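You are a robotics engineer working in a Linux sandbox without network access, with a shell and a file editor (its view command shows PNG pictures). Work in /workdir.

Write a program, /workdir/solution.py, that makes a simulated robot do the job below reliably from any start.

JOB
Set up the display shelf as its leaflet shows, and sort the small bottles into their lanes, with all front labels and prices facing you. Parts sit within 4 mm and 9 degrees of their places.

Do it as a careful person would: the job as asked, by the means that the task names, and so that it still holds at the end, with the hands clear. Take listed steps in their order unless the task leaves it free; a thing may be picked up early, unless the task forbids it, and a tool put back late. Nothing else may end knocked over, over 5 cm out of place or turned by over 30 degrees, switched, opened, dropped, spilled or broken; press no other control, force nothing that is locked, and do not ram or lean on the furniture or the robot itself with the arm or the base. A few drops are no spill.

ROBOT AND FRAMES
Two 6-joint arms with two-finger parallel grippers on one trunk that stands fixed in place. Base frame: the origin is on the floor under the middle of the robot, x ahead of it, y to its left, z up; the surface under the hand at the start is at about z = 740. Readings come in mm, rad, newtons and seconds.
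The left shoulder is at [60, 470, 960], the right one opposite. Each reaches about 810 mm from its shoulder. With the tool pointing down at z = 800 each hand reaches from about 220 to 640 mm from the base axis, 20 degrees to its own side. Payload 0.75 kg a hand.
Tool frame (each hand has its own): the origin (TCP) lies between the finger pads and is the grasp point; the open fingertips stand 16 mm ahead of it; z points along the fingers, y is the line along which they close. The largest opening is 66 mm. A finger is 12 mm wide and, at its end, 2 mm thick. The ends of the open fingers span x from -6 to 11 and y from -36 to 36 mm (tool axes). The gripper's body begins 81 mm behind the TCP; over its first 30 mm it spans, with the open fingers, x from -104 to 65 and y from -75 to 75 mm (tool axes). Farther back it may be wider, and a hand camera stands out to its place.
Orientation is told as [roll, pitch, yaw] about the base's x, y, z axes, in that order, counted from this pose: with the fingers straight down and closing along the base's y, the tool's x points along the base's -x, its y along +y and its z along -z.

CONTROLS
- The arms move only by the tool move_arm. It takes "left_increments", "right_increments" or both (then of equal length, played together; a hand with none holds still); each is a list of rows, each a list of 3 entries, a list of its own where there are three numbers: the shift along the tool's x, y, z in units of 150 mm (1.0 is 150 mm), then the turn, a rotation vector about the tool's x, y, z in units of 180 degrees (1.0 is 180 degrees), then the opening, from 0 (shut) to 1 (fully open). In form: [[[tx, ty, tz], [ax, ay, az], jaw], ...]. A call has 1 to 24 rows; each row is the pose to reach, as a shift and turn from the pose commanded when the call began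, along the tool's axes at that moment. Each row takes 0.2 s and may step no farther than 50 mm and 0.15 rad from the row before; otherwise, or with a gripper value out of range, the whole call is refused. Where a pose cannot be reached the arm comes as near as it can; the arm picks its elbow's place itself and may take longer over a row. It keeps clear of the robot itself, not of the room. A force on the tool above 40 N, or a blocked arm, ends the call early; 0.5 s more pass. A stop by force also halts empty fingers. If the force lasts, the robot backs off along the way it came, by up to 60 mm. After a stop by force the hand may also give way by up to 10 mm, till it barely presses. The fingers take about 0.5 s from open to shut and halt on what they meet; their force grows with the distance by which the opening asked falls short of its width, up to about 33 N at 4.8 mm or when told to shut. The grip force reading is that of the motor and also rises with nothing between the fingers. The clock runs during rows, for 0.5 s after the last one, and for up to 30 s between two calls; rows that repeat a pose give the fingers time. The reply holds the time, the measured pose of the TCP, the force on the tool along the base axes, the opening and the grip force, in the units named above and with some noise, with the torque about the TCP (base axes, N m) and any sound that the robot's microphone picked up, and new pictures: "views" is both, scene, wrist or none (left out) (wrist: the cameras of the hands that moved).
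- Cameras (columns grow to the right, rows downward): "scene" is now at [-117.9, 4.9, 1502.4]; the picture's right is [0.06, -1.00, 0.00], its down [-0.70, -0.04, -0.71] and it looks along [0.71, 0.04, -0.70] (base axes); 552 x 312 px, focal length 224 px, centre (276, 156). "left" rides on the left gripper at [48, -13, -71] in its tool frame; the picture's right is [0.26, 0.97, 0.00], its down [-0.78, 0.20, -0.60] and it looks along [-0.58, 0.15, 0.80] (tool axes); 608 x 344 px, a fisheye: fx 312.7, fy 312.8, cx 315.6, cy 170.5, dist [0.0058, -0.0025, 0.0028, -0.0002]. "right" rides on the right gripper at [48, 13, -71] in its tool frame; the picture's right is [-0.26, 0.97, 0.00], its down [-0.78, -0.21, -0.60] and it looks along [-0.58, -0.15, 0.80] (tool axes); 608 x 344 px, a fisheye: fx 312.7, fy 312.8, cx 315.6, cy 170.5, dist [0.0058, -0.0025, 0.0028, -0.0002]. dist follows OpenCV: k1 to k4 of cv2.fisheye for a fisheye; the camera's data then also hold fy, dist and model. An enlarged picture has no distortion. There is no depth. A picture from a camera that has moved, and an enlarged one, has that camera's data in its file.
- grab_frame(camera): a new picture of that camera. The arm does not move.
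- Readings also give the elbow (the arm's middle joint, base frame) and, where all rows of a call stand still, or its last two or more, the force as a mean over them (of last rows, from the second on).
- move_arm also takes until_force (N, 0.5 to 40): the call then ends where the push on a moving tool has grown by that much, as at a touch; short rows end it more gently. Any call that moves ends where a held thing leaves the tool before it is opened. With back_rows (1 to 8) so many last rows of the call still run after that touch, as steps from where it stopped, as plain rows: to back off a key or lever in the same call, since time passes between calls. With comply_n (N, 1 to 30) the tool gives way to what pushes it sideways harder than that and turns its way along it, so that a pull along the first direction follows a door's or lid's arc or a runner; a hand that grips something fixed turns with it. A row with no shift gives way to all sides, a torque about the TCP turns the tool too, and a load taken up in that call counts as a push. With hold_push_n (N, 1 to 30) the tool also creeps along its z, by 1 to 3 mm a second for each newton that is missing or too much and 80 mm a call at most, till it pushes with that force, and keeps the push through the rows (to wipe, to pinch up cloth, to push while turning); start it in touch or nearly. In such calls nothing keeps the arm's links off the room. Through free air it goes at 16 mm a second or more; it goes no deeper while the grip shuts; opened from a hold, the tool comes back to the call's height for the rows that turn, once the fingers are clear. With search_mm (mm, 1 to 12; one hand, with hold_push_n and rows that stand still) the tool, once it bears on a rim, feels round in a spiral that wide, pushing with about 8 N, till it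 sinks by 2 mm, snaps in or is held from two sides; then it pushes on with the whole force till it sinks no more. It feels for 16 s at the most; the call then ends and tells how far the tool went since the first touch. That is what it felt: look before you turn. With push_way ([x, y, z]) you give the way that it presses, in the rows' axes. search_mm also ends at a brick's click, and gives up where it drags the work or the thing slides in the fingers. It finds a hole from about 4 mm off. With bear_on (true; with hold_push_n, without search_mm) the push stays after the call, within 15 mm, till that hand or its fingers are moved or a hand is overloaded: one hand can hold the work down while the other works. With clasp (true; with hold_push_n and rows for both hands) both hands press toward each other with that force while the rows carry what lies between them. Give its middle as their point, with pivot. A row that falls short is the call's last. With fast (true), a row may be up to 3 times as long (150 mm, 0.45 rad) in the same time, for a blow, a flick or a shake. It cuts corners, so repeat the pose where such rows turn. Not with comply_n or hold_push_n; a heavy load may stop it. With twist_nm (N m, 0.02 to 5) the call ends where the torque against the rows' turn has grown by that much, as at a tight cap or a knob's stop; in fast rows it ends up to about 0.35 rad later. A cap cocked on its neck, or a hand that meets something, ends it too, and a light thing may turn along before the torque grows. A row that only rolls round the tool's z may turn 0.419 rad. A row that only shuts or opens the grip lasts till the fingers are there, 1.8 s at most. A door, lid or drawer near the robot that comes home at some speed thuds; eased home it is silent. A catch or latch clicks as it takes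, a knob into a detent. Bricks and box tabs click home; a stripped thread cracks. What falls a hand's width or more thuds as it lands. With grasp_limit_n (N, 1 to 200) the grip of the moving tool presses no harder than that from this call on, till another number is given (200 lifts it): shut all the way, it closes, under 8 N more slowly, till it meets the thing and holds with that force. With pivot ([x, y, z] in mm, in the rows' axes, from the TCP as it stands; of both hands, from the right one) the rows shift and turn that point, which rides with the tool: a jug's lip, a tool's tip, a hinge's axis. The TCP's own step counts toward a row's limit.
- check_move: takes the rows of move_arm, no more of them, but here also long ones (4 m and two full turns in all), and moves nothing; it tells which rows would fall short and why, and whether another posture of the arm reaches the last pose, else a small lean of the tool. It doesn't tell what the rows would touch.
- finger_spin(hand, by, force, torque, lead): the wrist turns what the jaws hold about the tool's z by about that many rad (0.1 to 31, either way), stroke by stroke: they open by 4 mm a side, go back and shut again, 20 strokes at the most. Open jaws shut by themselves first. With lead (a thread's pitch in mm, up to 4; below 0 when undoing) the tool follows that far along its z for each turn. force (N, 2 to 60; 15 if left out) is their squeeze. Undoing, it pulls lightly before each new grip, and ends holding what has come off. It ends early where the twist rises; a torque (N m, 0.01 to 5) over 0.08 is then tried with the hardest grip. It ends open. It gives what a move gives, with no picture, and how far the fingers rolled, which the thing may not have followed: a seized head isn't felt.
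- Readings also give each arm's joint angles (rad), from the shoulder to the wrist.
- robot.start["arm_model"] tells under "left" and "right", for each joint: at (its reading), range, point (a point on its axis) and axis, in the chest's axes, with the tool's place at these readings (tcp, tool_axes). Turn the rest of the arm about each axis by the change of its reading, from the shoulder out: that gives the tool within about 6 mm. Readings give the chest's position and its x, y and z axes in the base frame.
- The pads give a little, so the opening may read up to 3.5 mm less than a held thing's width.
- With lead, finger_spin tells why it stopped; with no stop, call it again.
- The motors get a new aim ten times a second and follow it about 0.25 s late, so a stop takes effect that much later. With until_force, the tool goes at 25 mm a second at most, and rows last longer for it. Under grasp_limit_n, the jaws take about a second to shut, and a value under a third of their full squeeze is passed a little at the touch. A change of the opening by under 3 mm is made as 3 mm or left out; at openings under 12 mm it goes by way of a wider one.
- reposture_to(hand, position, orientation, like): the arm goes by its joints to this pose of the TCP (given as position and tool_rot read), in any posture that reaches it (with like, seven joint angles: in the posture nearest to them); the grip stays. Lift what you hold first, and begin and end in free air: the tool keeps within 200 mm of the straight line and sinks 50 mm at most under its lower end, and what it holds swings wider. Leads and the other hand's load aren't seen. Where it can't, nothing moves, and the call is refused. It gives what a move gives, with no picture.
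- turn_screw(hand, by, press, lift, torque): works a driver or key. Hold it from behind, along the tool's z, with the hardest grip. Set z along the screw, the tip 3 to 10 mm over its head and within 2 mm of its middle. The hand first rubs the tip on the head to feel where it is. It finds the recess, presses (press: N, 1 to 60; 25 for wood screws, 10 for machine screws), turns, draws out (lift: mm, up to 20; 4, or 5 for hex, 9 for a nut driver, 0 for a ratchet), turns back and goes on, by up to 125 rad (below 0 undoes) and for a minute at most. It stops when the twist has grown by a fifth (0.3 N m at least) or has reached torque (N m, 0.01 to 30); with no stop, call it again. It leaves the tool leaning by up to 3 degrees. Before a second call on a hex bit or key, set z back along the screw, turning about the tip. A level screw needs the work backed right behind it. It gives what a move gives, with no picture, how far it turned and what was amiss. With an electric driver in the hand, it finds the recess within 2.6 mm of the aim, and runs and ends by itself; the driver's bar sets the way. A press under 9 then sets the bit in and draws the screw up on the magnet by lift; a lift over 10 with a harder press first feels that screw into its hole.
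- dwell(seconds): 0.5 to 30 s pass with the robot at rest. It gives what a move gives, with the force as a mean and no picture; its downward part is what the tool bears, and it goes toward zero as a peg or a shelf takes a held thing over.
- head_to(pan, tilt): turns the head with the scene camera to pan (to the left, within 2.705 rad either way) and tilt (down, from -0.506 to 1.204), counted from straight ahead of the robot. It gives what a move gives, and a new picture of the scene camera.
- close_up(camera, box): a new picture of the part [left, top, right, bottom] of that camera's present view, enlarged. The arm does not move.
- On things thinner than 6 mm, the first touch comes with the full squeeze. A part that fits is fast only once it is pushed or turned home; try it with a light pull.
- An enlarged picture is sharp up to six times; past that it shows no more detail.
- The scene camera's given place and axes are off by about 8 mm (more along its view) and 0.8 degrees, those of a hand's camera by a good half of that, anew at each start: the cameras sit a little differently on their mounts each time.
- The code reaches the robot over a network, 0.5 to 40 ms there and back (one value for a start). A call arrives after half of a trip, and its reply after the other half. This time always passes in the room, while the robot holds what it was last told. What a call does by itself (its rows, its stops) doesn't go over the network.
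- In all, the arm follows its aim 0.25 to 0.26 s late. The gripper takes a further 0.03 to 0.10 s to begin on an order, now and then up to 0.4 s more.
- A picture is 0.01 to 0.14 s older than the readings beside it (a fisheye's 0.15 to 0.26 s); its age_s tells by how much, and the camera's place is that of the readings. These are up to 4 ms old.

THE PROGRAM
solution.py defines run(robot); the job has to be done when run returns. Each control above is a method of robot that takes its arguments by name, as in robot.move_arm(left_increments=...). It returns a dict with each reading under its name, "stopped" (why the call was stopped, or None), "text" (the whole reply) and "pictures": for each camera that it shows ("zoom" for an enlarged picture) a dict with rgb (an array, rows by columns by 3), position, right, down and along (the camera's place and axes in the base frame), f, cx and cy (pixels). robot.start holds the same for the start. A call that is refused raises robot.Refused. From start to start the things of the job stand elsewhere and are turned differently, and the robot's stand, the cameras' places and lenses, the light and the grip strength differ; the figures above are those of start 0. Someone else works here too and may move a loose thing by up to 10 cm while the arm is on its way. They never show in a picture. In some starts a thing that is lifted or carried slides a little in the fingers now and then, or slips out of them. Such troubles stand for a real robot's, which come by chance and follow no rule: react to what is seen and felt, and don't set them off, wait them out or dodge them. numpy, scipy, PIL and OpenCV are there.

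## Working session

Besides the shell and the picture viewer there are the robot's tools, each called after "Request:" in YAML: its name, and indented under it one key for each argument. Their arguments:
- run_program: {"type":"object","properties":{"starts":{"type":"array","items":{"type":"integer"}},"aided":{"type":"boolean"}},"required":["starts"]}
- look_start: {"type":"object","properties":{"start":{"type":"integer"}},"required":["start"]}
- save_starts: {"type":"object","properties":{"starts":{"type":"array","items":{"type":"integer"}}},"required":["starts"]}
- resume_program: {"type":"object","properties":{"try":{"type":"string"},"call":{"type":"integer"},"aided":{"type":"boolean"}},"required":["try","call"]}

Start 0 reads:
time: 0.0
left_position: [400.4, 311.0, 1018.6]
left_tool_rot: [0.005, 0.012, 0.0]
left_force: [0.8, 0.4, -0.4]
left_ft_torque: [0.03, 0.04, -0.02]
left_grip_width: 66.0
left_finger_force: 0.1
left_joint angles: [0.436, 0.072, 0.0, 1.621, 0.0, 1.463, 0.435]
left_elbow: [133.1, 436.1, 1255.1]
right_position: [349.9, -36.8, 957.6]
right_tool_rot: [-0.016, 0.009, 0.005]
right_force: [-0.3, -0.4, -0.4]
right_ft_torque: [0.01, 0.03, 0.02]
right_grip_width: 66.0
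right_finger_force: 0.1
right_joint angles: [0.981, 0.63, 0.0, 0.974, 0.0, 1.557, 0.976]
right_elbow: [184.8, -283.0, 1166.9]
chest position: [-0.3, -0.1, 959.9]
chest axes: [[1.0, 0.0004, 0.0], [-0.0004, 1.0, 0.0], [0.0, 0.0, 1.0]]
head pan, tilt: [0.056, 0.777]
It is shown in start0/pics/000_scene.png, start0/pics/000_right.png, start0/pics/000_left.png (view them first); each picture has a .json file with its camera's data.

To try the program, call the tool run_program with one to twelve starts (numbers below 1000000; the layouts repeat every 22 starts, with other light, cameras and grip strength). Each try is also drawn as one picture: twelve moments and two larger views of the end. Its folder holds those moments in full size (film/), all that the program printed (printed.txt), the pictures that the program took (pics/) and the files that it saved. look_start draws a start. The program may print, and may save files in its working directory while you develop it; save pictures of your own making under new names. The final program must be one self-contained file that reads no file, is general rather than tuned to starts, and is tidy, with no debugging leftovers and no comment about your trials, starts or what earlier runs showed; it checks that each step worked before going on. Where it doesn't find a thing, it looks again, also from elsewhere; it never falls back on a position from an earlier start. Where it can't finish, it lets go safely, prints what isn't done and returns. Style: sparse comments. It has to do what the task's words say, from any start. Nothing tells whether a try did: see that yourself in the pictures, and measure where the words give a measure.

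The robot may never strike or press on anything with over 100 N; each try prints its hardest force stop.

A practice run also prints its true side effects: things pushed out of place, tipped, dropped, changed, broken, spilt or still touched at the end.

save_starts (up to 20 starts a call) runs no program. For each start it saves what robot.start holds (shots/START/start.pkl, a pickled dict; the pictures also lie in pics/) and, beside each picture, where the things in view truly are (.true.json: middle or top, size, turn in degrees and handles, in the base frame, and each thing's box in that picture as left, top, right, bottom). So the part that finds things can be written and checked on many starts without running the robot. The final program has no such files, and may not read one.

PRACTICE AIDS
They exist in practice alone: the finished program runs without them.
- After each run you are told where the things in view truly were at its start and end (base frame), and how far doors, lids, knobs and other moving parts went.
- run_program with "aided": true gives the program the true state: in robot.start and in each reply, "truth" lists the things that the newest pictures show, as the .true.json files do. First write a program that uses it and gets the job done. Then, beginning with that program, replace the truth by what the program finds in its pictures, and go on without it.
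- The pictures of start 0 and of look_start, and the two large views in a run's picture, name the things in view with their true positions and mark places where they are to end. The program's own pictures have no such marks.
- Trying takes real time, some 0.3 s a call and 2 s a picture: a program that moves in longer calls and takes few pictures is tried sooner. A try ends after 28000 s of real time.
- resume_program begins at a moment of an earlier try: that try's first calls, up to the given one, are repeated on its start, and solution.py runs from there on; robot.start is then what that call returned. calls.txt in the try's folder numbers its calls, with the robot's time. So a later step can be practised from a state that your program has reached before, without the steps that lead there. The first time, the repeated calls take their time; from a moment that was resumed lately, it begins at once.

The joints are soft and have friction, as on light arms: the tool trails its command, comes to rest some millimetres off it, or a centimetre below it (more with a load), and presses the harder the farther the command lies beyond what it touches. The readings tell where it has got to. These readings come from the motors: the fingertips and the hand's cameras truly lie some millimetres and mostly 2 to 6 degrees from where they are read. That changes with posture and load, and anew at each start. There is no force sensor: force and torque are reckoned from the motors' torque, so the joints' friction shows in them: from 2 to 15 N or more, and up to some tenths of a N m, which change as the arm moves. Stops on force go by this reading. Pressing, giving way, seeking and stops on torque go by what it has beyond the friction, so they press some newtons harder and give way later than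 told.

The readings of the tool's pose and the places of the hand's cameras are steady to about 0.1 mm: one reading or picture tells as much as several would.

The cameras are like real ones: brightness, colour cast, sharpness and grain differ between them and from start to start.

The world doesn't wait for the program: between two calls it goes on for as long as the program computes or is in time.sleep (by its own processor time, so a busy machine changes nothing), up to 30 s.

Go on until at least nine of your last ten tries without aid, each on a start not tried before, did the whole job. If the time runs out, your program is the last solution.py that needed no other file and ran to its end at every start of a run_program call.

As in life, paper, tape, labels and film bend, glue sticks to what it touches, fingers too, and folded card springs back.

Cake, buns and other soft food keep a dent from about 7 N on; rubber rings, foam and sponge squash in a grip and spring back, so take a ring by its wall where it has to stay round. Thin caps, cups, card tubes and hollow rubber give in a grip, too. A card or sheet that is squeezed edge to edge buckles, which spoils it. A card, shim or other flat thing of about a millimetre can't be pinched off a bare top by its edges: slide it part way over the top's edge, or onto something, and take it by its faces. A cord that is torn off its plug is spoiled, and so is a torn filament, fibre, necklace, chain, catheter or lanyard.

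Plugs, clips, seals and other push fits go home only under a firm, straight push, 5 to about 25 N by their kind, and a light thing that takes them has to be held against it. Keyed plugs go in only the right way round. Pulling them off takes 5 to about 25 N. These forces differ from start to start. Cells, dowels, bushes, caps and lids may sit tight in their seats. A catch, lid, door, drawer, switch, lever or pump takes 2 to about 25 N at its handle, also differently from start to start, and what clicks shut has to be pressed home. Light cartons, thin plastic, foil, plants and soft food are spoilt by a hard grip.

```bash
cd /workdir; ls -laR . | head -50; cat start0/pics/*.json; nproc; free -g; python3 -V
```

```text
.:
total 16
drwxr-xr-x  4 agent agent 4096 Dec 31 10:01 .
drwxr-xr-x 22 root  root  4096 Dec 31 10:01 ..
drwxr-xr-x  2 agent agent 4096 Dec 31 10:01 pics
drwxr-xr-x  3 agent agent 4096 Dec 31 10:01 start0

./pics:
total 8
drwxr-xr-x 2 agent agent 4096 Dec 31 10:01 .
drwxr-xr-x 4 agent agent 4096 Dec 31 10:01 ..

./start0:
total 12
drwxr-xr-x 3 agent agent 4096 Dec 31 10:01 .
drwxr-xr-x 4 agent agent 4096 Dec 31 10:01 ..
drwxr-xr-x 2 agent agent 4096 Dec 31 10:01 pics

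./start0/pics:
total 940
drwxr-xr-x 2 agent agent   4096 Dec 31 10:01 .
drwxr-xr-x 3 agent agent   4096 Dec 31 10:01 ..
-rw-r--r-- 1 agent agent    272 Jan  1  1970 000_left.json
-rw-r--r-- 1 agent agent 344044 Jan  1  1970 000_left.png
-rw-r--r-- 1 agent agent    274 Jan  1  1970 000_right.json
-rw-r--r-- 1 agent agent 307309 Jan  1  1970 000_right.png
-rw-r--r-- 1 agent agent    195 Jan  1  1970 000_scene.json
-rw-r--r-- 1 agent agent 286471 Jan  1  1970 000_scene.png
{"position": [353.2, 297.4, 1092.1], "right": [-0.2544, 0.967, 0.0103], "down": [0.7833, 0.1998, 0.5887], "along": [0.5673, 0.1578, -0.8083], "f": 312.7, "cx": 315.6, "cy": 170.5, "fy": 312.8, "dist": [0.0058, -0.0025, 0.0028, -0.0002], "model": "fisheye", "age_s": 0.242}{"position": [300.7, -23.7, 1030.4], "right": [0.2524, 0.9675, -0.0159], "down": [0.7818, -0.1942, 0.5925], "along": [0.5702, -0.162, -0.8054], "f": 312.7, "cx": 315.6, "cy": 170.5, "fy": 312.8, "dist": [0.0058, -0.0025, 0.0028, -0.0002], "model": "fisheye", "age_s": 0.259}{"position": [-117.9, 4.9, 1502.4], "right": [0.0567, -0.9984, 0.0], "down": [-0.6994, -0.0397, -0.7137], "along": [0.7125, 0.0404, -0.7005], "f": 224.2, "cx": 276.0, "cy": 156.0, "age_s": 0.088}2
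               total        used        free      shared  buff/cache   available
Mem:               3           0           3           0           0           3
Swap:              0           0           0
Python 3.13.15
```

View /workdir/start0/pics/000_scene.png

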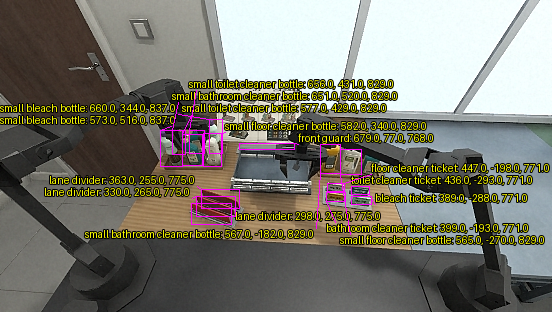

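View /workdir/start0/pics/000_right.png

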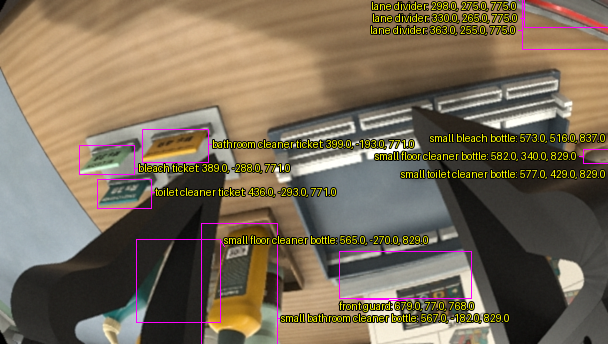

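View /workdir/start0/pics/000_left.png

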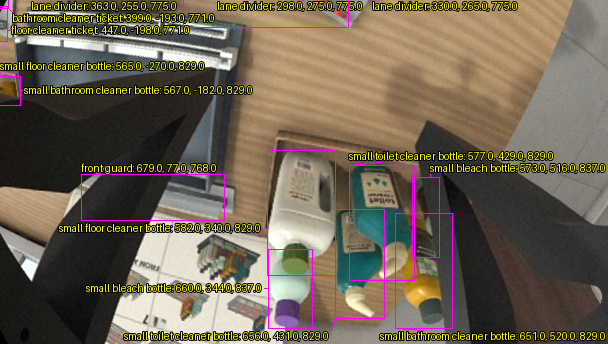

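Request:
save_starts:
  starts: [0,1,2,3,4,5,6,7,8,9,10,11]

```text
shots/0: start.pkl, pics/000_scene.true.json, pics/000_right.true.json, pics/000_left.true.json
shots/1: start.pkl, pics/000_scene.true.json, pics/000_right.true.json, pics/000_left.true.json
shots/2: start.pkl, pics/000_scene.true.json, pics/000_right.true.json, pics/000_left.true.json
shots/3: start.pkl, pics/000_scene.true.json, pics/000_right.true.json, pics/000_left.true.json
shots/4: start.pkl, pics/000_scene.true.json, pics/000_right.true.json, pics/000_left.true.json
shots/5: start.pkl, pics/000_scene.true.json, pics/000_right.true.json, pics/000_left.true.json
shots/6: start.pkl, pics/000_scene.true.json, pics/000_right.true.json, pics/000_left.true.json
shots/7: start.pkl, pics/000_scene.true.json, pics/000_right.true.json, pics/000_left.true.json
shots/8: start.pkl, pics/000_scene.true.json, pics/000_right.true.json, pics/000_left.true.json
shots/9: start.pkl, pics/000_scene.true.json, pics/000_right.true.json, pics/000_left.true.json
shots/10: start.pkl, pics/000_scene.true.json, pics/000_right.true.json, pics/000_left.true.json
shots/11: start.pkl, pics/000_scene.true.json, pics/000_right.true.json, pics/000_left.true.json
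```

```bash
cd /workdir; ls -R shots/0; cat shots/0/pics/000_scene.true.json; echo; python3 -c "
import pickle
d=pickle.load(open('shots/0/start.pkl','rb'))
for k,v in d.items():
    if k=='pictures':
        for c,p in v.items(): print(c,{a:(b if a!='rgb' else b.shape) for a,b in p.items()})
    else: print(k,v)
"; pip list 2>/dev/null
```

```text
shots/0:
pics
start.pkl

shots/0/pics:
000_left.json
000_left.png
000_left.true.json
000_right.json
000_right.png
000_right.true.json
000_scene.json
000_scene.png
000_scene.true.json
{"time_s": 0.0, "things": [{"name": "lane divider", "centre": [298.0, 275.0, 775.0], "size": [160.0, 4.0, 55.0], "yaw": -107.0, "tilt": 0, "foot_top_z": [748.0, 803.0], "box": [191, 203, 231, 224]}, {"name": "lane divider", "centre": [330.0, 265.0, 775.0], "size": [160.0, 4.0, 55.0], "yaw": -107.0, "tilt": 0, "foot_top_z": [748.0, 803.0], "box": [196, 196, 235, 216]}, {"name": "lane divider", "centre": [363.0, 255.0, 775.0], "size": [160.0, 4.0, 55.0], "yaw": -107.0, "tilt": 0, "foot_top_z": [748.0, 803.0], "box": [201, 189, 239, 208]}, {"name": "front guard", "centre": [679.0, 77.0, 768.0], "size": [322.0, 4.0, 40.0], "yaw": -88.0, "tilt": 0, "foot_top_z": [748.0, 788.0], "box": [239, 143, 294, 149]}, {"name": "toilet cleaner ticket", "centre": [436.0, -293.0, 771.0], "size": [64.0, 4.0, 46.0], "yaw": -96.0, "tilt": 0, "foot_top_z": [748.0, 794.0], "box": [351, 186, 369, 194]}, {"name": "bathroom cleaner ticket", "centre": [399.0, -193.0, 771.0], "size": [64.0, 4.0, 46.0], "yaw": -96.0, "tilt": 0, "foot_top_z": [748.0, 794.0], "box": [326, 192, 345, 201]}, {"name": "bleach ticket", "centre": [389.0, -288.0, 771.0], "size": [64.0, 4.0, 46.0], "yaw": -96.0, "tilt": 0, "foot_top_z": [748.0, 794.0], "box": [351, 196, 371, 204]}, {"name": "floor cleaner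 ticket", "centre": [447.0, -198.0, 771.0], "size": [64.0, 4.0, 46.0], "yaw": -96.0, "tilt": 0, "foot_top_z": [748.0, 794.0], "box": [327, 183, 344, 191]}, {"name": "small bleach bottle", "centre": [573.0, 516.0, 837.0], "size": [47.0, 47.0, 186.0], "yaw": 53.0, "tilt": 0, "foot_top_z": [744.0, 930.0], "box": [160, 130, 182, 166]}, {"name": "small toilet cleaner bottle", "centre": [577.0, 429.0, 829.0], "size": [62.0, 40.0, 170.0], "yaw": -79.0, "tilt": 0, "foot_top_z": [744.0, 913.0], "box": [182, 134, 202, 165]}, {"name": "small floor cleaner bottle", "centre": [582.0, 340.0, 829.0], "size": [65.0, 41.0, 171.0], "yaw": 85.0, "tilt": 0, "foot_top_z": [744.0, 915.0], "box": [203, 133, 221, 166]}, {"name": "small bathroom cleaner bottle", "centre": [651.0, 520.0, 829.0], "size": [60.0, 38.0, 170.0], "yaw": -101.0, "tilt": 0, "foot_top_z": [744.0, 914.0], "box": [172, 130, 185, 154]}, {"name": "small toilet cleaner bottle", "centre": [656.0, 431.0, 829.0], "size": [62.0, 40.0, 170.0], "yaw": 108.0, "tilt": 0, "foot_top_z": [744.0, 913.0], "box": [189, 130, 204, 153]}, {"name": "small bleach bottle", "centre": [660.0, 344.0, 837.0], "size": [47.0, 47.0, 186.0], "yaw": -157.0, "tilt": 0, "foot_top_z": [744.0, 930.0], "box": [209, 119, 222, 153]}, {"name": "small bathroom cleaner bottle", "centre": [567.0, -182.0, 829.0], "size": [60.0, 38.0, 170.0], "yaw": 95.0, "tilt": 0, "foot_top_z": [744.0, 914.0], "box": [320, 144, 340, 173]}, {"name": "small floor cleaner bottle", "centre": [565.0, -270.0, 829.0], "size": [65.0, 41.0, 171.0], "yaw": -101.0, "tilt": 0, "foot_top_z": [744.0, 915.0], "box": [340, 149, 361, 174]}]}
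stopped None
text time: 0.0
left_position: [400.4, 311.0, 1018.6]
left_tool_rot: [0.005, 0.012, 0.0]
left_force: [0.8, 0.4, -0.4]
left_ft_torque: [0.03, 0.04, -0.02]
left_grip_width: 66.0
left_finger_force: 0.1
left_joint angles: [0.436, 0.072, 0.0, 1.621, 0.0, 1.463, 0.435]
left_elbow: [133.1, 436.1, 1255.1]
right_position: [349.9, -36.8, 957.6]
right_tool_rot: [-0.016, 0.009, 0.005]
right_force: [-0.3, -0.4, -0.4]
right_ft_torque: [0.01, 0.03, 0.02]
right_grip_width: 66.0
right_finger_force: 0.1
right_joint angles: [0.981, 0.63, 0.0, 0.974, 0.0, 1.557, 0.976]
right_elbow: [184.8, -283.0, 1166.9]
chest position: [-0.3, -0.1, 959.9]
chest axes: [[1.0, 0.0004, 0.0], [-0.0004, 1.0, 0.0], [0.0, 0.0, 1.0]]
head pan, tilt: [0.056, 0.777]
time 0.0
left_position [400.4, 311.0, 1018.6]
left_tool_rot [0.005, 0.012, 0.0]
left_force [0.8, 0.4, -0.4]
left_ft_torque [0.03, 0.04, -0.02]
left_grip_width 66.0
left_finger_force 0.1
left_joint angles [0.436, 0.072, 0.0, 1.621, 0.0, 1.463, 0.435]
left_elbow [133.1, 436.1, 1255.1]
right_position [349.9, -36.8, 957.6]
right_tool_rot [-0.016, 0.009, 0.005]
right_force [-0.3, -0.4, -0.4]
right_ft_torque [0.01, 0.03, 0.02]
right_grip_width 66.0
right_finger_force 0.1
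right_joint angles [0.981, 0.63, 0.0, 0.974, 0.0, 1.557, 0.976]
right_elbow [184.8, -283.0, 1166.9]
chest position [-0.3, -0.1, 959.9]
chest axes [[1.0, 0.0004, 0.0], [-0.0004, 1.0, 0.0], [0.0, 0.0, 1.0]]
head pan, tilt [0.056, 0.777]
scene {'position': array([-117.9,    4.9, 1502.4]), 'right': array([ 0.0567, -0.9984,  0.    ]), 'down': array([-0.6994, -0.0397, -0.7137]), 'along': array([ 0.7125,  0.0404, -0.7005]), 'f': 224.2, 'cx': 276.0, 'cy': 156.0, 'age_s': 0.088, 'rgb': (312, 552, 3)}
right {'position': array([ 300.7,  -23.7, 1030.4]), 'right': array([ 0.2524,  0.9675, -0.0159]), 'down': array([ 0.7818, -0.1942,  0.5925]), 'along': array([ 0.5702, -0.162 , -0.8054]), 'f': 312.7, 'cx': 315.6, 'cy': 170.5, 'fy': 312.8, 'dist': array([ 0.0058, -0.0025,  0.0028, -0.0002]), 'model': 'fisheye', 'age_s': 0.259, 'rgb': (344, 608, 3)}
left {'position': array([ 353.2,  297.4, 1092.1]), 'right': array([-0.2544,  0.967 ,  0.0103]), 'down': array([0.7833, 0.1998, 0.5887]), 'along': array([ 0.5673,  0.1578, -0.8083]), 'f': 312.7, 'cx': 315.6, 'cy': 170.5, 'fy': 312.8, 'dist': array([ 0.0058, -0.0025,  0.0028, -0.0002]), 'model': 'fisheye', 'age_s': 0.242, 'rgb': (344, 608, 3)}
arm_model {'left': {'at': [0.43703, 0.07156, 0.0, 1.62124, 0.0, 1.46328, 0.43511], 'range': [[-3.05433, 3.05433], [-1.81514, 1.22173], [0.0, 0.0], [0.03491, 3.10669], [-3.05433, 3.05433], [-1.8326, 2.19911], [-3.05433, 3.05433]], 'point': [[60.0, 470.0, -48.0], [60.0, 470.0, 0.0], [60.0, 470.0, 0.0], [133.2, 435.8, 295.0], [313.1, 351.8, 270.6], [403.0, 309.8, 258.5], [401.7, 310.4, 153.8]], 'axis': [[0.0, 0.0, -1.0], [0.4232, 0.906, 0.0], [0.0, 0.0, 0.0], [0.4232, 0.906, 0.0], [-0.8993, 0.4201, 0.1216], [0.4232, 0.906, -0.0001], [0.0131, -0.006, 0.9999]], 'slides': [False, False, False, False, False, False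, False], 'tcp': [400.5, 311.0, 58.8], 'tool_axes': [[-0.9999, 0.0011, 0.0123], [0.0011, 1.0, 0.006], [-0.0123, 0.006, -0.9999]]}, 'right': {'at': [0.98088, 0.62989, 0.0, 0.97424, 0.0, 1.55614, 0.97599], 'range': [[-3.05433, 3.05433], [-1.81514, 1.22173], [0.0, 0.0], [0.03491, 3.10669], [-3.05433, 3.05433], [-1.8326, 2.19911], [-3.05433, 3.05433]], 'point': [[60.0, -470.0, -48.1], [60.0, -470.0, 0.0], [60.0, -470.0, 0.0], [185.1, -283.2, 207.4], [296.2, -117.1, 200.7], [351.8, -34.0, 197.4], [350.8, -35.6, 92.7]], 'axis': [[0.0, 0.0, 1.0], [-0.831, 0.5562, 0.0], [0.0, 0.0, 0.0], [-0.831, 0.5562, 0.0], [0.5559, 0.8306, -0.0332], [-0.831, 0.5562, 0.0], [-0.0103, -0.0154, -0.9998]], 'slides': [False, False, False, False, False, False, False], 'tcp': [349.9, -37.1, -2.3], 'tool_axes': [[-0.9999, -0.004, 0.0095], [-0.0042, 0.9999, -0.0153], [-0.0095, -0.0153, -0.9998]]}}
```

Request:
save_starts:
  starts: [12,13,14,15,16,17,18,19,20,21,22,23,44]

```text
shots/12: start.pkl, pics/000_scene.true.json, pics/000_right.true.json, pics/000_left.true.json
shots/13: start.pkl, pics/000_scene.true.json, pics/000_right.true.json, pics/000_left.true.json
shots/14: start.pkl, pics/000_scene.true.json, pics/000_right.true.json, pics/000_left.true.json
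shots/15: start.pkl, pics/000_scene.true.json, pics/000_right.true.json, pics/000_left.true.json
shots/16: start.pkl, pics/000_scene.true.json, pics/000_right.true.json, pics/000_left.true.json
shots/17: start.pkl, pics/000_scene.true.json, pics/000_right.true.json, pics/000_left.true.json
shots/18: start.pkl, pics/000_scene.true.json, pics/000_right.true.json, pics/000_left.true.json
shots/19: start.pkl, pics/000_scene.true.json, pics/000_right.true.json, pics/000_left.true.json
shots/20: start.pkl, pics/000_scene.true.json, pics/000_right.true.json, pics/000_left.true.json
shots/21: start.pkl, pics/000_scene.true.json, pics/000_right.true.json, pics/000_left.true.json
shots/22: start.pkl, pics/000_scene.true.json, pics/000_right.true.json, pics/000_left.true.json
shots/23: start.pkl, pics/000_scene.true.json, pics/000_right.true.json, pics/000_left.true.json
shots/44: start.pkl, pics/000_scene.true.json, pics/000_right.true.json, pics/000_left.true.json
```

```bash
cd /workdir; python3 -c "
import pickle,json
for s in list(range(24))+[44]:
    d=pickle.load(open(f'shots/{s}/start.pkl','rb'))
    print('==',s,d['left_position'],d['right_position'],d['chest position'],d['chest axes'][0],d['head pan, tilt'],d['scene']['position'],d['scene']['f'],d['left']['f'])
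    for t in json.load(open(f'shots/{s}/pics/000_scene.true.json'))['things']:
        print('  ',t['name'][:24].ljust(24),[int(a) for a in t['centre']],[int(a) for a in t['size']],t['yaw'],t['tilt'],t['foot_top_z'][0])
" > all.txt; head -140 all.txt
python3 -c "
from PIL import Image
for k in range(2):
    W=Image.new('RGB',(552*3,312*4))
    for i in range(12):
        W.paste(Image.open(f'shots/{k*12+i}/pics/000_scene.png'),(552*(i%3),312*(i//3)))
    W.save(f'm{k}.png')
"; python3 -c "import cv2,scipy,numpy;print(cv2.__version__,scipy.__version__,numpy.__version__)"; python3 -c "import torch"; python3 -c "import sklearn"; python3 -c "import matplotlib"; which gcc g++
```

```text
4.12.0 1.16.1 2.3.5Traceback (most recent call last):
  File "<string>", line 5, in <module>
    print('==',s,d['left_position'],d['right_position'],d['chest position'],d['chest axes'][0],d['head pan, tilt'],d['scene']['position'],d['scene']['f'],d['left']['f'])
                                                                                                                   ~^^^^^^^^^
KeyError: 'scene'
Traceback (most recent call last):
  File "<string>", line 1, in <module>
    import torch
ModuleNotFoundError: No module named 'torch'
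Traceback (most recent call last):
  File "<string>", line 1, in <module>
    import sklearn
ModuleNotFoundError: No module named 'sklearn'
Traceback (most recent call last):
  File "<string>", line 1, in <module>
    import matplotlib
ModuleNotFoundError: No module named 'matplotlib'
which: no gcc in (/usr/local/sbin:/usr/local/bin:/usr/sbin:/usr/bin:/sbin:/bin)
which: no g++ in (/usr/local/sbin:/usr/local/bin:/usr/sbin:/usr/bin:/sbin:/bin)
```

View /workdir/m0.png

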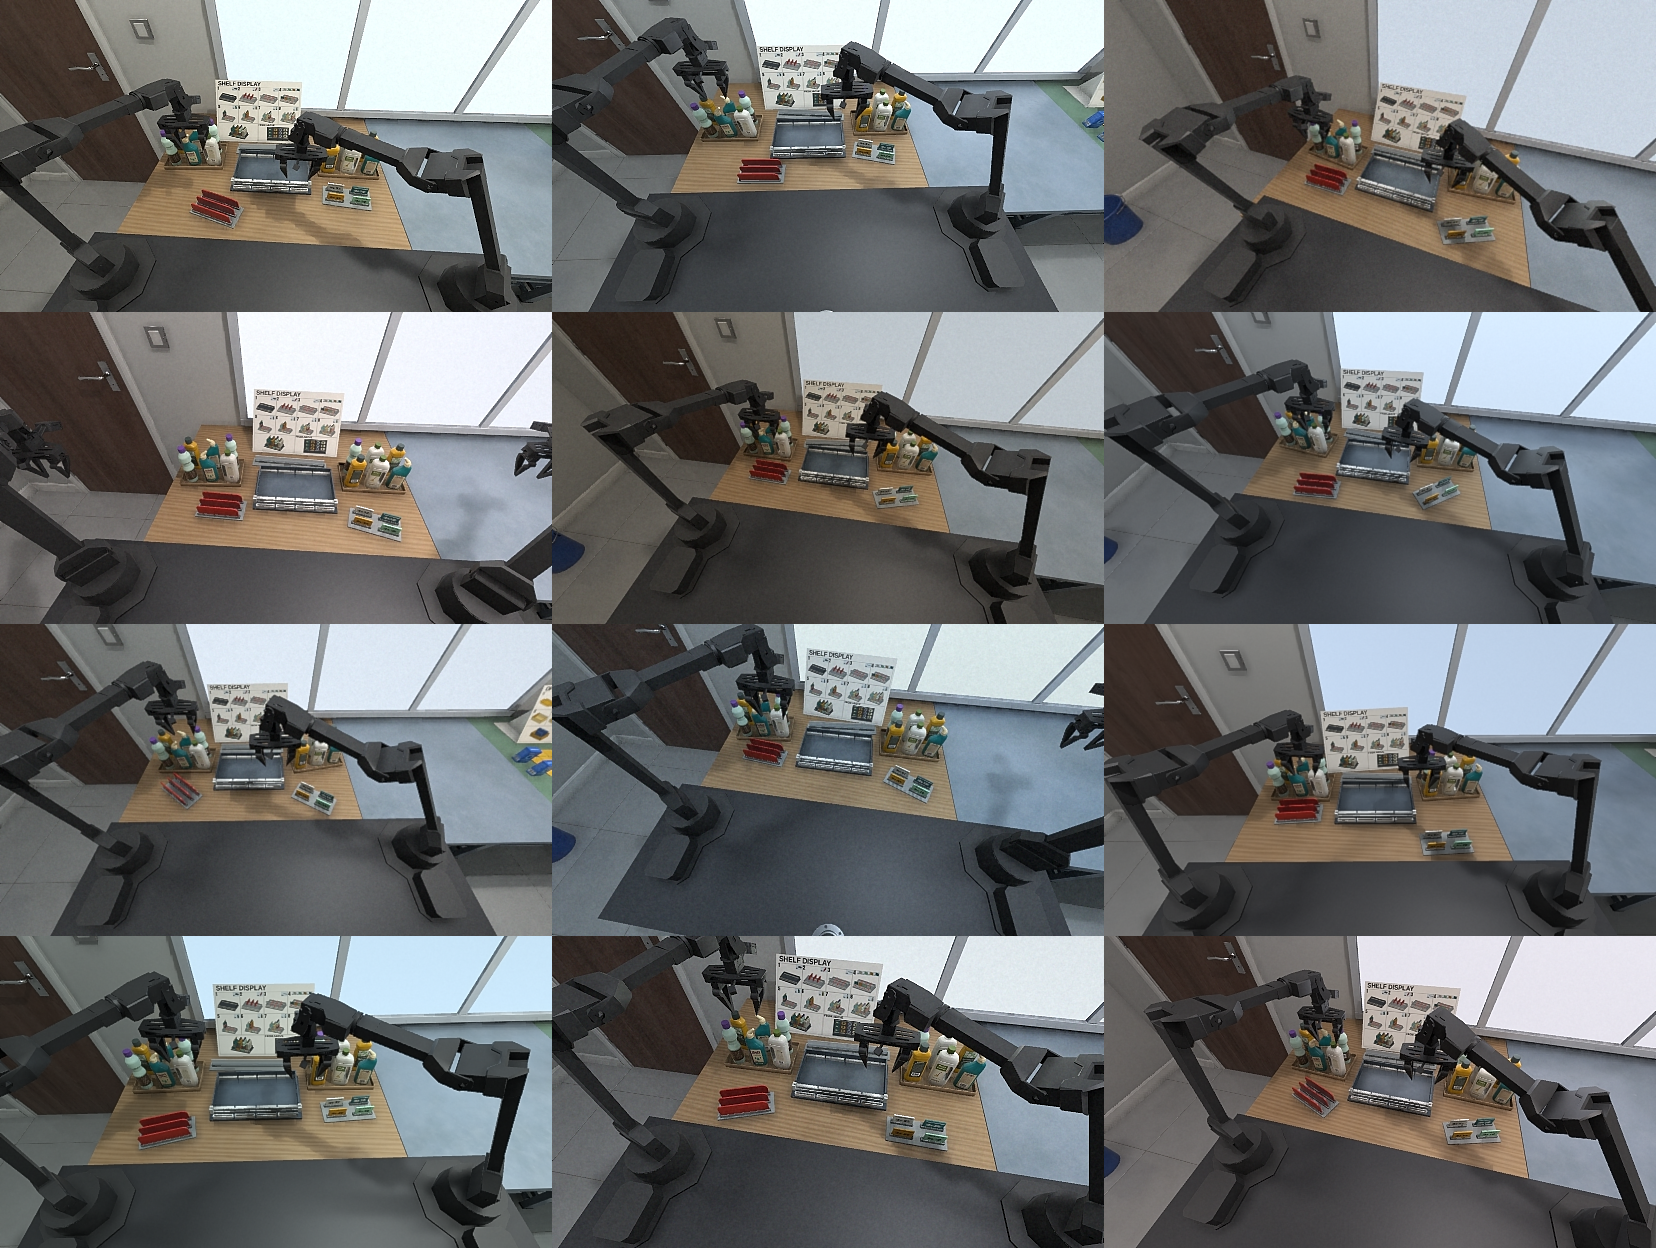

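View /workdir/m1.png

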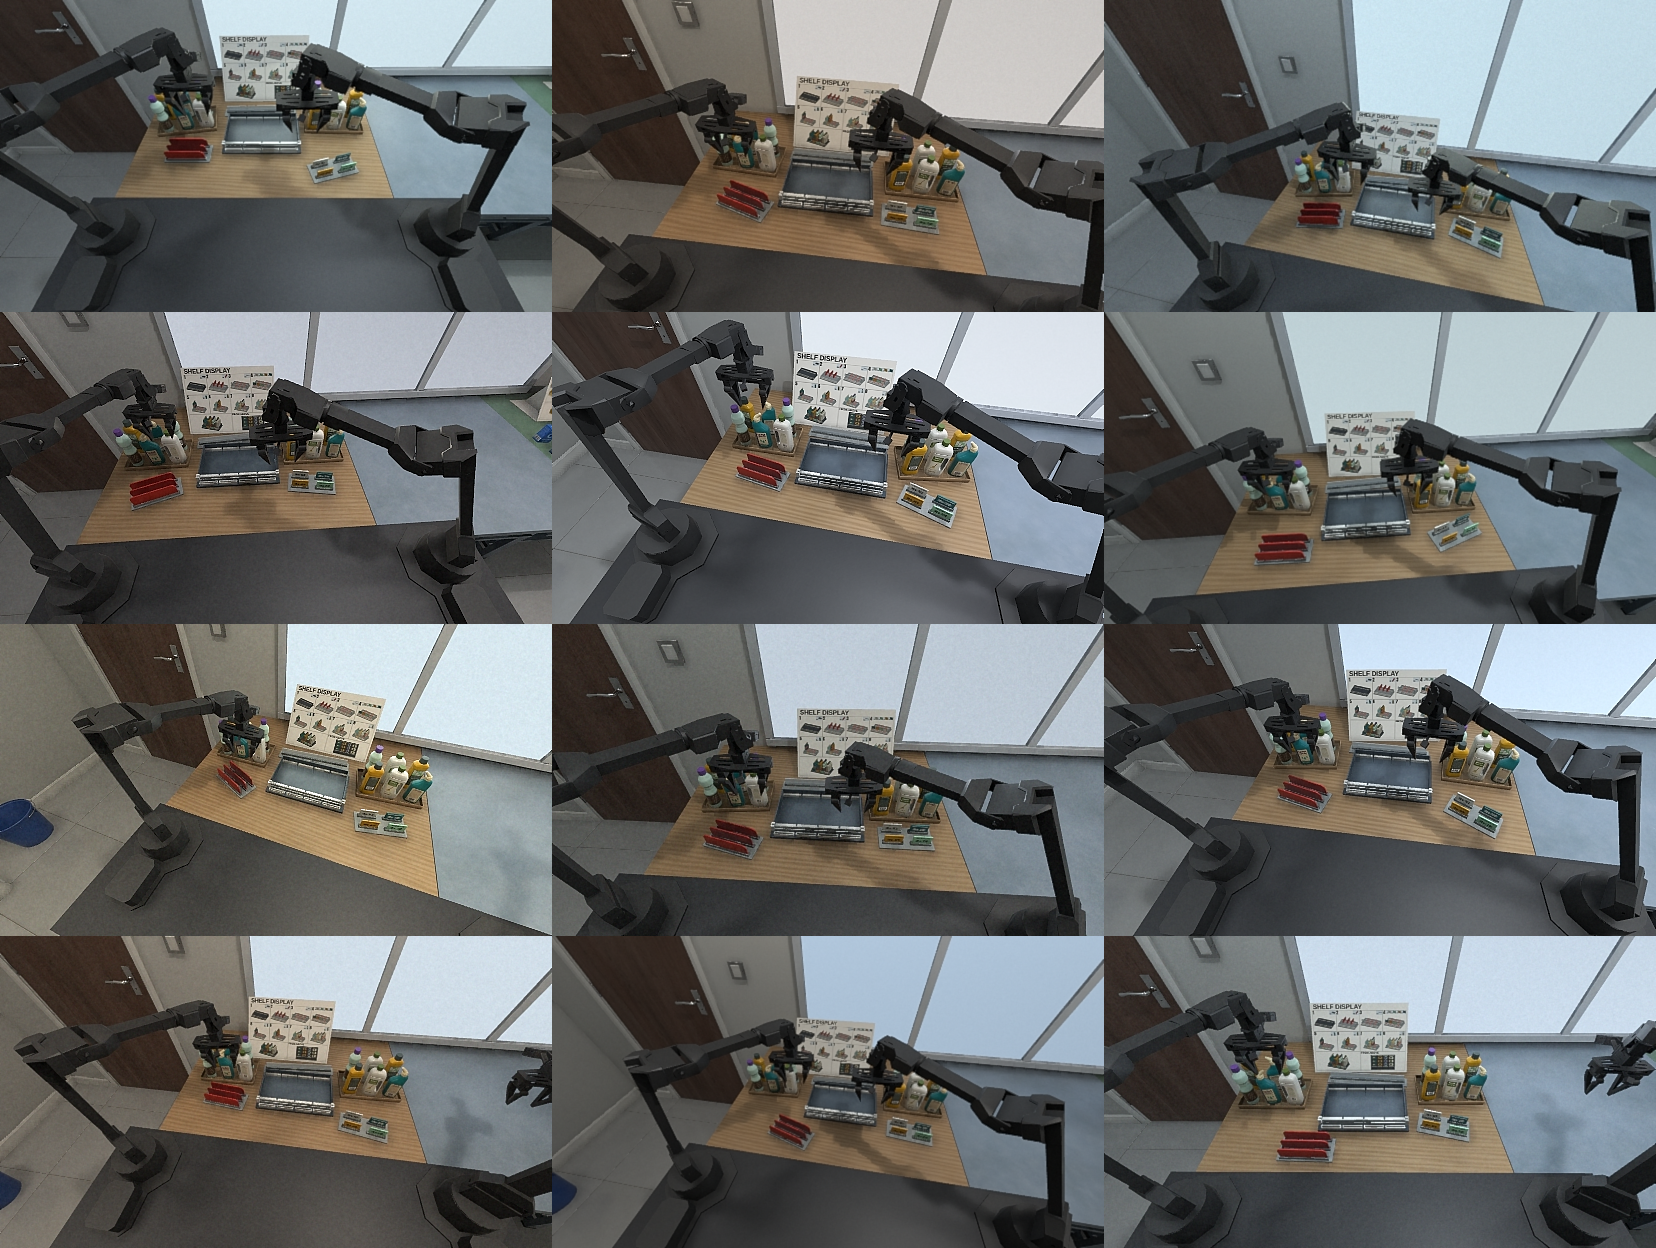

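```bash
cd /workdir; python3 -c "
import pickle,json
for s in list(range(24))+[44]:
    d=pickle.load(open(f'shots/{s}/start.pkl','rb'));P=d['pictures']
    print('==',s,d['left_position'],d['left_tool_rot'],d['right_position'],d['right_tool_rot'],d['chest position'],d['chest axes'][0],d['head pan, tilt'],P['scene']['position'],P['scene']['f'],P['left']['f'])
    for t in json.load(open(f'shots/{s}/pics/000_scene.true.json'))['things']:
        print('  ',t['name'][:24].ljust(24),[int(a) for a in t['centre']],[int(a) for a in t['size']],t['yaw'],t['tilt'],t['foot_top_z'][0])
" > all.txt; grep == all.txt; grep -A21 '== 3 ' all.txt;  grep -A21 '== 21 ' all.txt; grep guard all.txt
cat > solution.py <<'E'
import numpy as np
def run(robot):
    for b in ([245,70,355,150],[250,75,300,110],[295,80,345,112],[250,98,300,130],[295,98,345,130],[265,118,335,150],[245,135,345,205],[185,170,255,215],[340,185,410,230],[170,115,255,180],[335,115,420,185]):
        r=robot.close_up(camera='scene',box=b)
        print(r['text'], {k:(v if k!='rgb' else v.shape) for k,v in r['pictures']['zoom'].items()})
    print(robot.start.get('truth'))
    print(dir(robot))
E
```

```text
== 0 [400.4, 311.0, 1018.6] [0.005, 0.012, 0.0] [349.9, -36.8, 957.6] [-0.016, 0.009, 0.005] [-0.3, -0.1, 959.9] [1.0, 0.0004, 0.0] [0.056, 0.777] [-117.9    4.9 1502.4] 224.2 312.7
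== 1 [433.3, 358.6, 1052.2] [0.003, 0.013, 0.0] [345.4, -70.2, 1028.1] [-0.014, 0.01, 0.003] [-0.0, -0.1, 960.0] [1.0, 0.0004, 0.0] [-0.028, 0.967] [-129.3   -2.3 1486.5] 201.9 312.7
== 2 [356.9, 452.8, 1013.7] [0.002, 0.011, 0.0] [352.3, 7.1, 957.0] [-0.016, 0.009, 0.005] [0.2, 0.0, 960.0] [1.0, 0.0, 0.0] [0.353, 0.744] [-121.7   31.4 1505.4] 218.7 312.7
== 3 [312.4, 728.2, 985.0] [-0.021, 0.019, 0.002] [413.0, -770.3, 979.9] [0.01, 0.014, -0.005] [-0.1, -0.1, 960.1] [1.0, 0.0, 0.0] [0.063, 0.815] [-120.1    5.5 1499. ] 224.5 312.7
== 4 [421.0, 351.3, 987.1] [0.001, 0.012, 0.0] [348.0, -54.6, 1017.5] [-0.014, 0.011, 0.005] [0.0, 0.1, 959.9] [1.0, 0.0004, 0.0] [0.136, 0.894] [-125.3   11.1 1492.4] 188.5 312.7
== 5 [365.3, 298.0, 1032.4] [0.007, 0.009, -0.002] [351.6, -8.6, 957.6] [-0.016, 0.011, 0.005] [0.1, -0.2, 960.1] [1.0, 0.0, 0.0] [0.152, 0.911] [-126.6   12.3 1490.9] 198.1 312.7
== 6 [408.7, 315.4, 1069.0] [0.007, 0.014, -0.002] [288.6, -9.5, 1035.1] [-0.016, 0.009, 0.005] [0.1, 0.2, 959.9] [1.0, 0.0004, 0.0] [-0.024, 0.925] [-126.7   -1.9 1489.7] 190.9 312.7
== 7 [337.2, 247.0, 1068.8] [0.007, 0.012, -0.002] [377.8, -645.2, 1033.0] [0.012, 0.026, 0.0] [-0.0, -0.1, 960.0] [1.0, 0.0004, 0.0] [0.136, 1.012] [-133.3   10.1 1483. ] 203.7 312.7
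== 8 [418.9, 251.1, 995.0] [0.009, 0.014, -0.004] [394.0, -133.8, 958.6] [-0.01, 0.01, 0.005] [-0.1, 0.1, 960.0] [1.0, 0.0004, 0.0] [-0.005, 0.796] [-1.1890e+02 -5.0000e-01  1.5007e+03] 216.9 312.7
== 9 [373.0, 238.3, 1055.3] [0.007, 0.009, -0.002] [340.2, -90.8, 1022.4] [-0.014, 0.011, 0.005] [0.1, -0.0, 960.0] [1.0, 0.0, 0.0] [-0.031, 0.887] [-124.2   -2.6 1492.9] 249.9 312.7
== 10 [423.2, 335.0, 1068.4] [0.007, 0.014, -0.002] [350.5, -39.5, 990.7] [-0.016, 0.009, 0.003] [-0.1, -0.1, 960.0] [1.0, 0.0, 0.0] [0.166, 0.922] [-127.4   13.3 1490. ] 254.2 312.7
== 11 [453.3, 351.5, 988.8] [0.004, 0.016, 0.0] [352.6, -4.0, 986.5] [-0.016, 0.01, 0.001] [0.1, -0.0, 960.1] [1.0, 0.0, 0.0] [0.239, 0.908] [-127.8   19.4 1491.1] 220.1 312.7
== 12 [345.0, 234.9, 1060.1] [0.009, 0.012, -0.002] [278.3, -76.1, 1053.6] [-0.014, 0.005, 0.003] [0.0, -0.2, 960.0] [1.0, 0.0, 0.0] [0.014, 0.932] [-1.2620e+02  1.1000e+00  1.4882e+03] 222.1 312.7
== 13 [377.9, 330.5, 1004.9] [0.007, 0.012, -0.002] [345.2, -70.6, 1021.6] [-0.014, 0.011, 0.006] [-0.2, -0.2, 960.0] [1.0, 0.0, 0.0] [0.108, 0.771] [-118.     9.7 1503. ] 253.9 312.7
== 14 [303.7, 181.4, 1089.5] [0.011, 0.01, -0.002] [347.3, -57.7, 958.4] [-0.014, 0.011, 0.003] [0.1, -0.0, 959.9] [1.0, 0.0, 0.0] [0.197, 0.672] [-114.6   18.4 1512. ] 218.5 312.7
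== 15 [478.1, 344.0, 988.4] [0.005, 0.014, -0.002] [284.7, -42.5, 1048.6] [-0.014, 0.008, 0.005] [-0.0, -0.0, 960.1] [1.0, 0.0, 0.0] [-0.056, 0.878] [-123.7   -4.7 1493.7] 228.9 312.7
== 16 [433.8, 351.1, 1047.9] [0.003, 0.016, 0.0] [345.7, -70.7, 1029.2] [-0.014, 0.011, 0.005] [-0.1, -0.1, 959.9] [1.0, 0.0004, 0.0] [0.206, 0.887] [-125.9   17.  1492.9] 248.2 312.7
== 17 [413.3, 289.0, 990.7] [0.004, 0.01, 0.0] [333.6, -114.3, 1033.7] [-0.014, 0.011, 0.003] [0.1, -0.1, 960.1] [1.0, 0.0004, 0.0] [-0.068, 0.707] [-114.6   -6.4 1508.7] 231.8 312.7
== 18 [394.6, 348.2, 984.6] [0.005, 0.014, -0.001] [387.2, -624.1, 998.6] [0.01, 0.026, -0.002] [0.1, 0.1, 960.0] [1.0, 0.0, 0.0] [0.335, 0.843] [-126.3   28.2 1496.6] 218.2 312.7
== 19 [340.9, 241.7, 1023.1] [0.011, 0.01, -0.002] [348.7, -48.7, 957.8] [-0.016, 0.011, 0.005] [0.1, 0.1, 960.0] [1.0, 0.0, 0.0] [0.072, 0.747] [-116.6    6.5 1505.1] 250.0 312.7
== 20 [366.4, 329.8, 983.0] [0.007, 0.012, -0.002] [348.9, -49.0, 1015.8] [-0.014, 0.011, 0.004] [-0.2, 0.0, 960.0] [1.0, 0.0, 0.0] [0.129, 0.88] [-124.3   10.8 1493.6] 237.6 312.7
== 21 [383.6, 276.8, 994.5] [0.007, 0.014, -0.001] [356.0, -676.5, 974.9] [0.018, 0.025, -0.001] [0.2, -0.1, 959.9] [1.0, 0.0004, 0.0] [0.136, 0.885] [-124.8   11.3 1493. ] 206.7 312.7
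== 22 [400.5, 232.7, 1009.3] [0.009, 0.014, 0.0] [349.5, -47.8, 1006.1] [-0.015, 0.01, 0.004] [0.2, -0.0, 960.1] [1.0, 0.0004, 0.0] [0.166, 0.798] [-120.2   14.5 1500.5] 201.1 312.7
== 23 [387.7, 322.3, 1039.2] [0.005, 0.014, 0.0] [371.3, -653.8, 974.5] [0.014, 0.022, -0.002] [0.0, -0.1, 960.0] [1.0, 0.0, 0.0] [0.012, 0.817] [-1.2010e+02  1.0000e+00  1.4988e+03] 242.2 312.7
== 44 [269.2, 765.1, 1015.5] [-0.018, 0.014, 0.001] [345.7, -69.8, 1032.3] [-0.014, 0.009, 0.004] [0.0, 0.1, 959.9] [1.0, 0.0, 0.0] [0.106, 0.906] [-125.7    8.6 1491.4] 227.5 312.7
== 3 [312.4, 728.2, 985.0] [-0.021, 0.019, 0.002] [413.0, -770.3, 979.9] [0.01, 0.014, -0.005] [-0.1, -0.1, 960.1] [1.0, 0.0, 0.0] [0.063, 0.815] [-120.1    5.5 1499. ] 224.5 312.7
   lane divider             [336, 259, 775] [160, 4, 55] -92.0 0 748.0
   lane divider             [370, 258, 775] [160, 4, 55] -92.0 0 748.0
   lane divider             [404, 256, 775] [160, 4, 55] -92.0 0 748.0
   front guard              [637, -8, 768] [322, 4, 40] -93.0 0 748.0
   toilet cleaner ticket    [349, -389, 771] [64, 4, 46] -105.0 0 748.0
   bathroom cleaner ticket  [328, -284, 771] [64, 4, 46] -105.0 0 748.0
   bleach ticket            [303, -377, 771] [64, 4, 46] -105.0 0 748.0
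   floor cleaner ticket     [374, -297, 771] [64, 4, 46] -105.0 0 748.0
   small bleach bottle      [520, 421, 837] [47, 47, 186] 53.0 0 744.0
   small toilet cleaner bot [523, 335, 829] [62, 40, 170] -79.0 0 744.0
   small floor cleaner bott [527, 245, 829] [65, 41, 171] 85.0 0 744.0
   small bathroom cleaner b [598, 425, 829] [60, 38, 170] -101.0 0 744.0
   small toilet cleaner bot [602, 336, 829] [62, 40, 170] 108.0 0 744.0
   small bleach bottle      [605, 249, 837] [47, 47, 186] -157.0 0 744.0
   small bathroom cleaner b [532, -282, 829] [60, 38, 170] 96.0 0 744.0
   small floor cleaner bott [532, -370, 829] [65, 41, 171] -100.0 0 744.0
== 4 [421.0, 351.3, 987.1] [0.001, 0.012, 0.0] [348.0, -54.6, 1017.5] [-0.014, 0.011, 0.005] [0.0, 0.1, 959.9] [1.0, 0.0004, 0.0] [0.136, 0.894] [-125.3   11.1 1492.4] 188.5 312.7
   lane divider             [359, 380, 775] [160, 4, 55] -93.0 0 748.0
   lane divider             [393, 378, 775] [160, 4, 55] -93.0 0 748.0
   lane divider             [427, 377, 775] [160, 4, 55] -93.0 0 748.0
   front guard              [642, 86, 768] [322, 4, 40] -84.0 0 748.0
== 21 [383.6, 276.8, 994.5] [0.007, 0.014, -0.001] [356.0, -676.5, 974.9] [0.018, 0.025, -0.001] [0.2, -0.1, 959.9] [1.0, 0.0004, 0.0] [0.136, 0.885] [-124.8   11.3 1493. ] 206.7 312.7
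   lane divider             [376, 331, 775] [160, 4, 55] -96.0 0 748.0
   lane divider             [410, 328, 775] [160, 4, 55] -96.0 0 748.0
   lane divider             [443, 324, 775] [160, 4, 55] -96.0 0 748.0
   front guard              [635, 15, 768] [322, 4, 40] -87.0 0 748.0
   toilet cleaner ticket    [355, -322, 771] [64, 4, 46] -101.0 0 748.0
   bathroom cleaner ticket  [326, -219, 771] [64, 4, 46] -101.0 0 748.0
   bleach ticket            [308, -313, 771] [64, 4, 46] -101.0 0 748.0
   floor cleaner ticket     [373, -228, 771] [64, 4, 46] -101.0 0 748.0
   small bleach bottle      [547, 441, 837] [47, 47, 186] 50.0 0 744.0
   small toilet cleaner bot [547, 355, 829] [62, 40, 170] -82.0 0 744.0
   small floor cleaner bott [547, 265, 829] [65, 41, 171] 82.0 0 744.0
   small bathroom cleaner b [625, 441, 829] [60, 38, 170] -104.0 0 744.0
   small toilet cleaner bot [625, 352, 829] [62, 40, 170] 105.0 0 744.0
   small bleach bottle      [625, 265, 837] [47, 47, 186] -160.0 0 744.0
   small bathroom cleaner b [526, -230, 829] [60, 38, 170] 97.0 0 744.0
   small floor cleaner bott [529, -317, 829] [65, 41, 171] -99.0 0 744.0
== 22 [400.5, 232.7, 1009.3] [0.009, 0.014, 0.0] [349.5, -47.8, 1006.1] [-0.015, 0.01, 0.004] [0.2, -0.0, 960.1] [1.0, 0.0004, 0.0] [0.166, 0.798] [-120.2   14.5 1500.5] 201.1 312.7
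   lane divider             [298, 275, 775] [160, 4, 55] -107.0 0 748.0
   lane divider             [330, 265, 775] [160, 4, 55] -107.0 0 748.0
   lane divider             [363, 255, 775] [160, 4, 55] -107.0 0 748.0
   front guard              [679, 77, 768] [322, 4, 40] -88.0 0 748.0
   front guard              [679, 77, 768] [322, 4, 40] -88.0 0 748.0
   front guard              [644, 61, 768] [322, 4, 40] -94.0 0 748.0
   front guard              [637, 179, 768] [322, 4, 40] -89.0 0 748.0
   front guard              [637, -8, 768] [322, 4, 40] -93.0 0 748.0
   front guard              [642, 86, 768] [322, 4, 40] -84.0 0 748.0
   front guard              [643, 139, 768] [322, 4, 40] -95.0 0 748.0
   front guard              [647, 118, 768] [322, 4, 40] -90.0 0 748.0
   front guard              [641, 58, 768] [322, 4, 40] -86.0 0 748.0
   front guard              [633, 15, 768] [322, 4, 40] -92.0 0 748.0
   front guard              [652, 99, 768] [322, 4, 40] -92.0 0 748.0
   front guard              [638, 66, 768] [322, 4, 40] -88.0 0 748.0
   front guard              [655, 121, 768] [322, 4, 40] -89.0 0 748.0
   front guard              [682, 80, 768] [322, 4, 40] -89.0 0 748.0
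   front guard              [639, 67, 768] [322, 4, 40] -91.0 0 748.0
   front guard              [640, 60, 768] [322, 4, 40] -86.0 0 748.0
   front guard              [688, 143, 768] [322, 4, 40] -85.0 0 748.0
   front guard              [653, 69, 768] [322, 4, 40] -92.0 0 748.0
   front guard              [652, 22, 768] [322, 4, 40] -87.0 0 748.0
   front guard              [692, 133, 768] [322, 4, 40] -87.0 0 748.0
   front guard              [644, 63, 768] [322, 4, 40] -90.0 0 748.0
   front guard              [625, 83, 768] [322, 4, 40] -90.0 0 748.0
   front guard              [635, 15, 768] [322, 4, 40] -87.0 0 748.0
   front guard              [679, 77, 768] [322, 4, 40] -88.0 0 748.0
   front guard              [644, 61, 768] [322, 4, 40] -94.0 0 748.0
   front guard              [679, 76, 768] [322, 4, 40] -88.0 0 748.0
```

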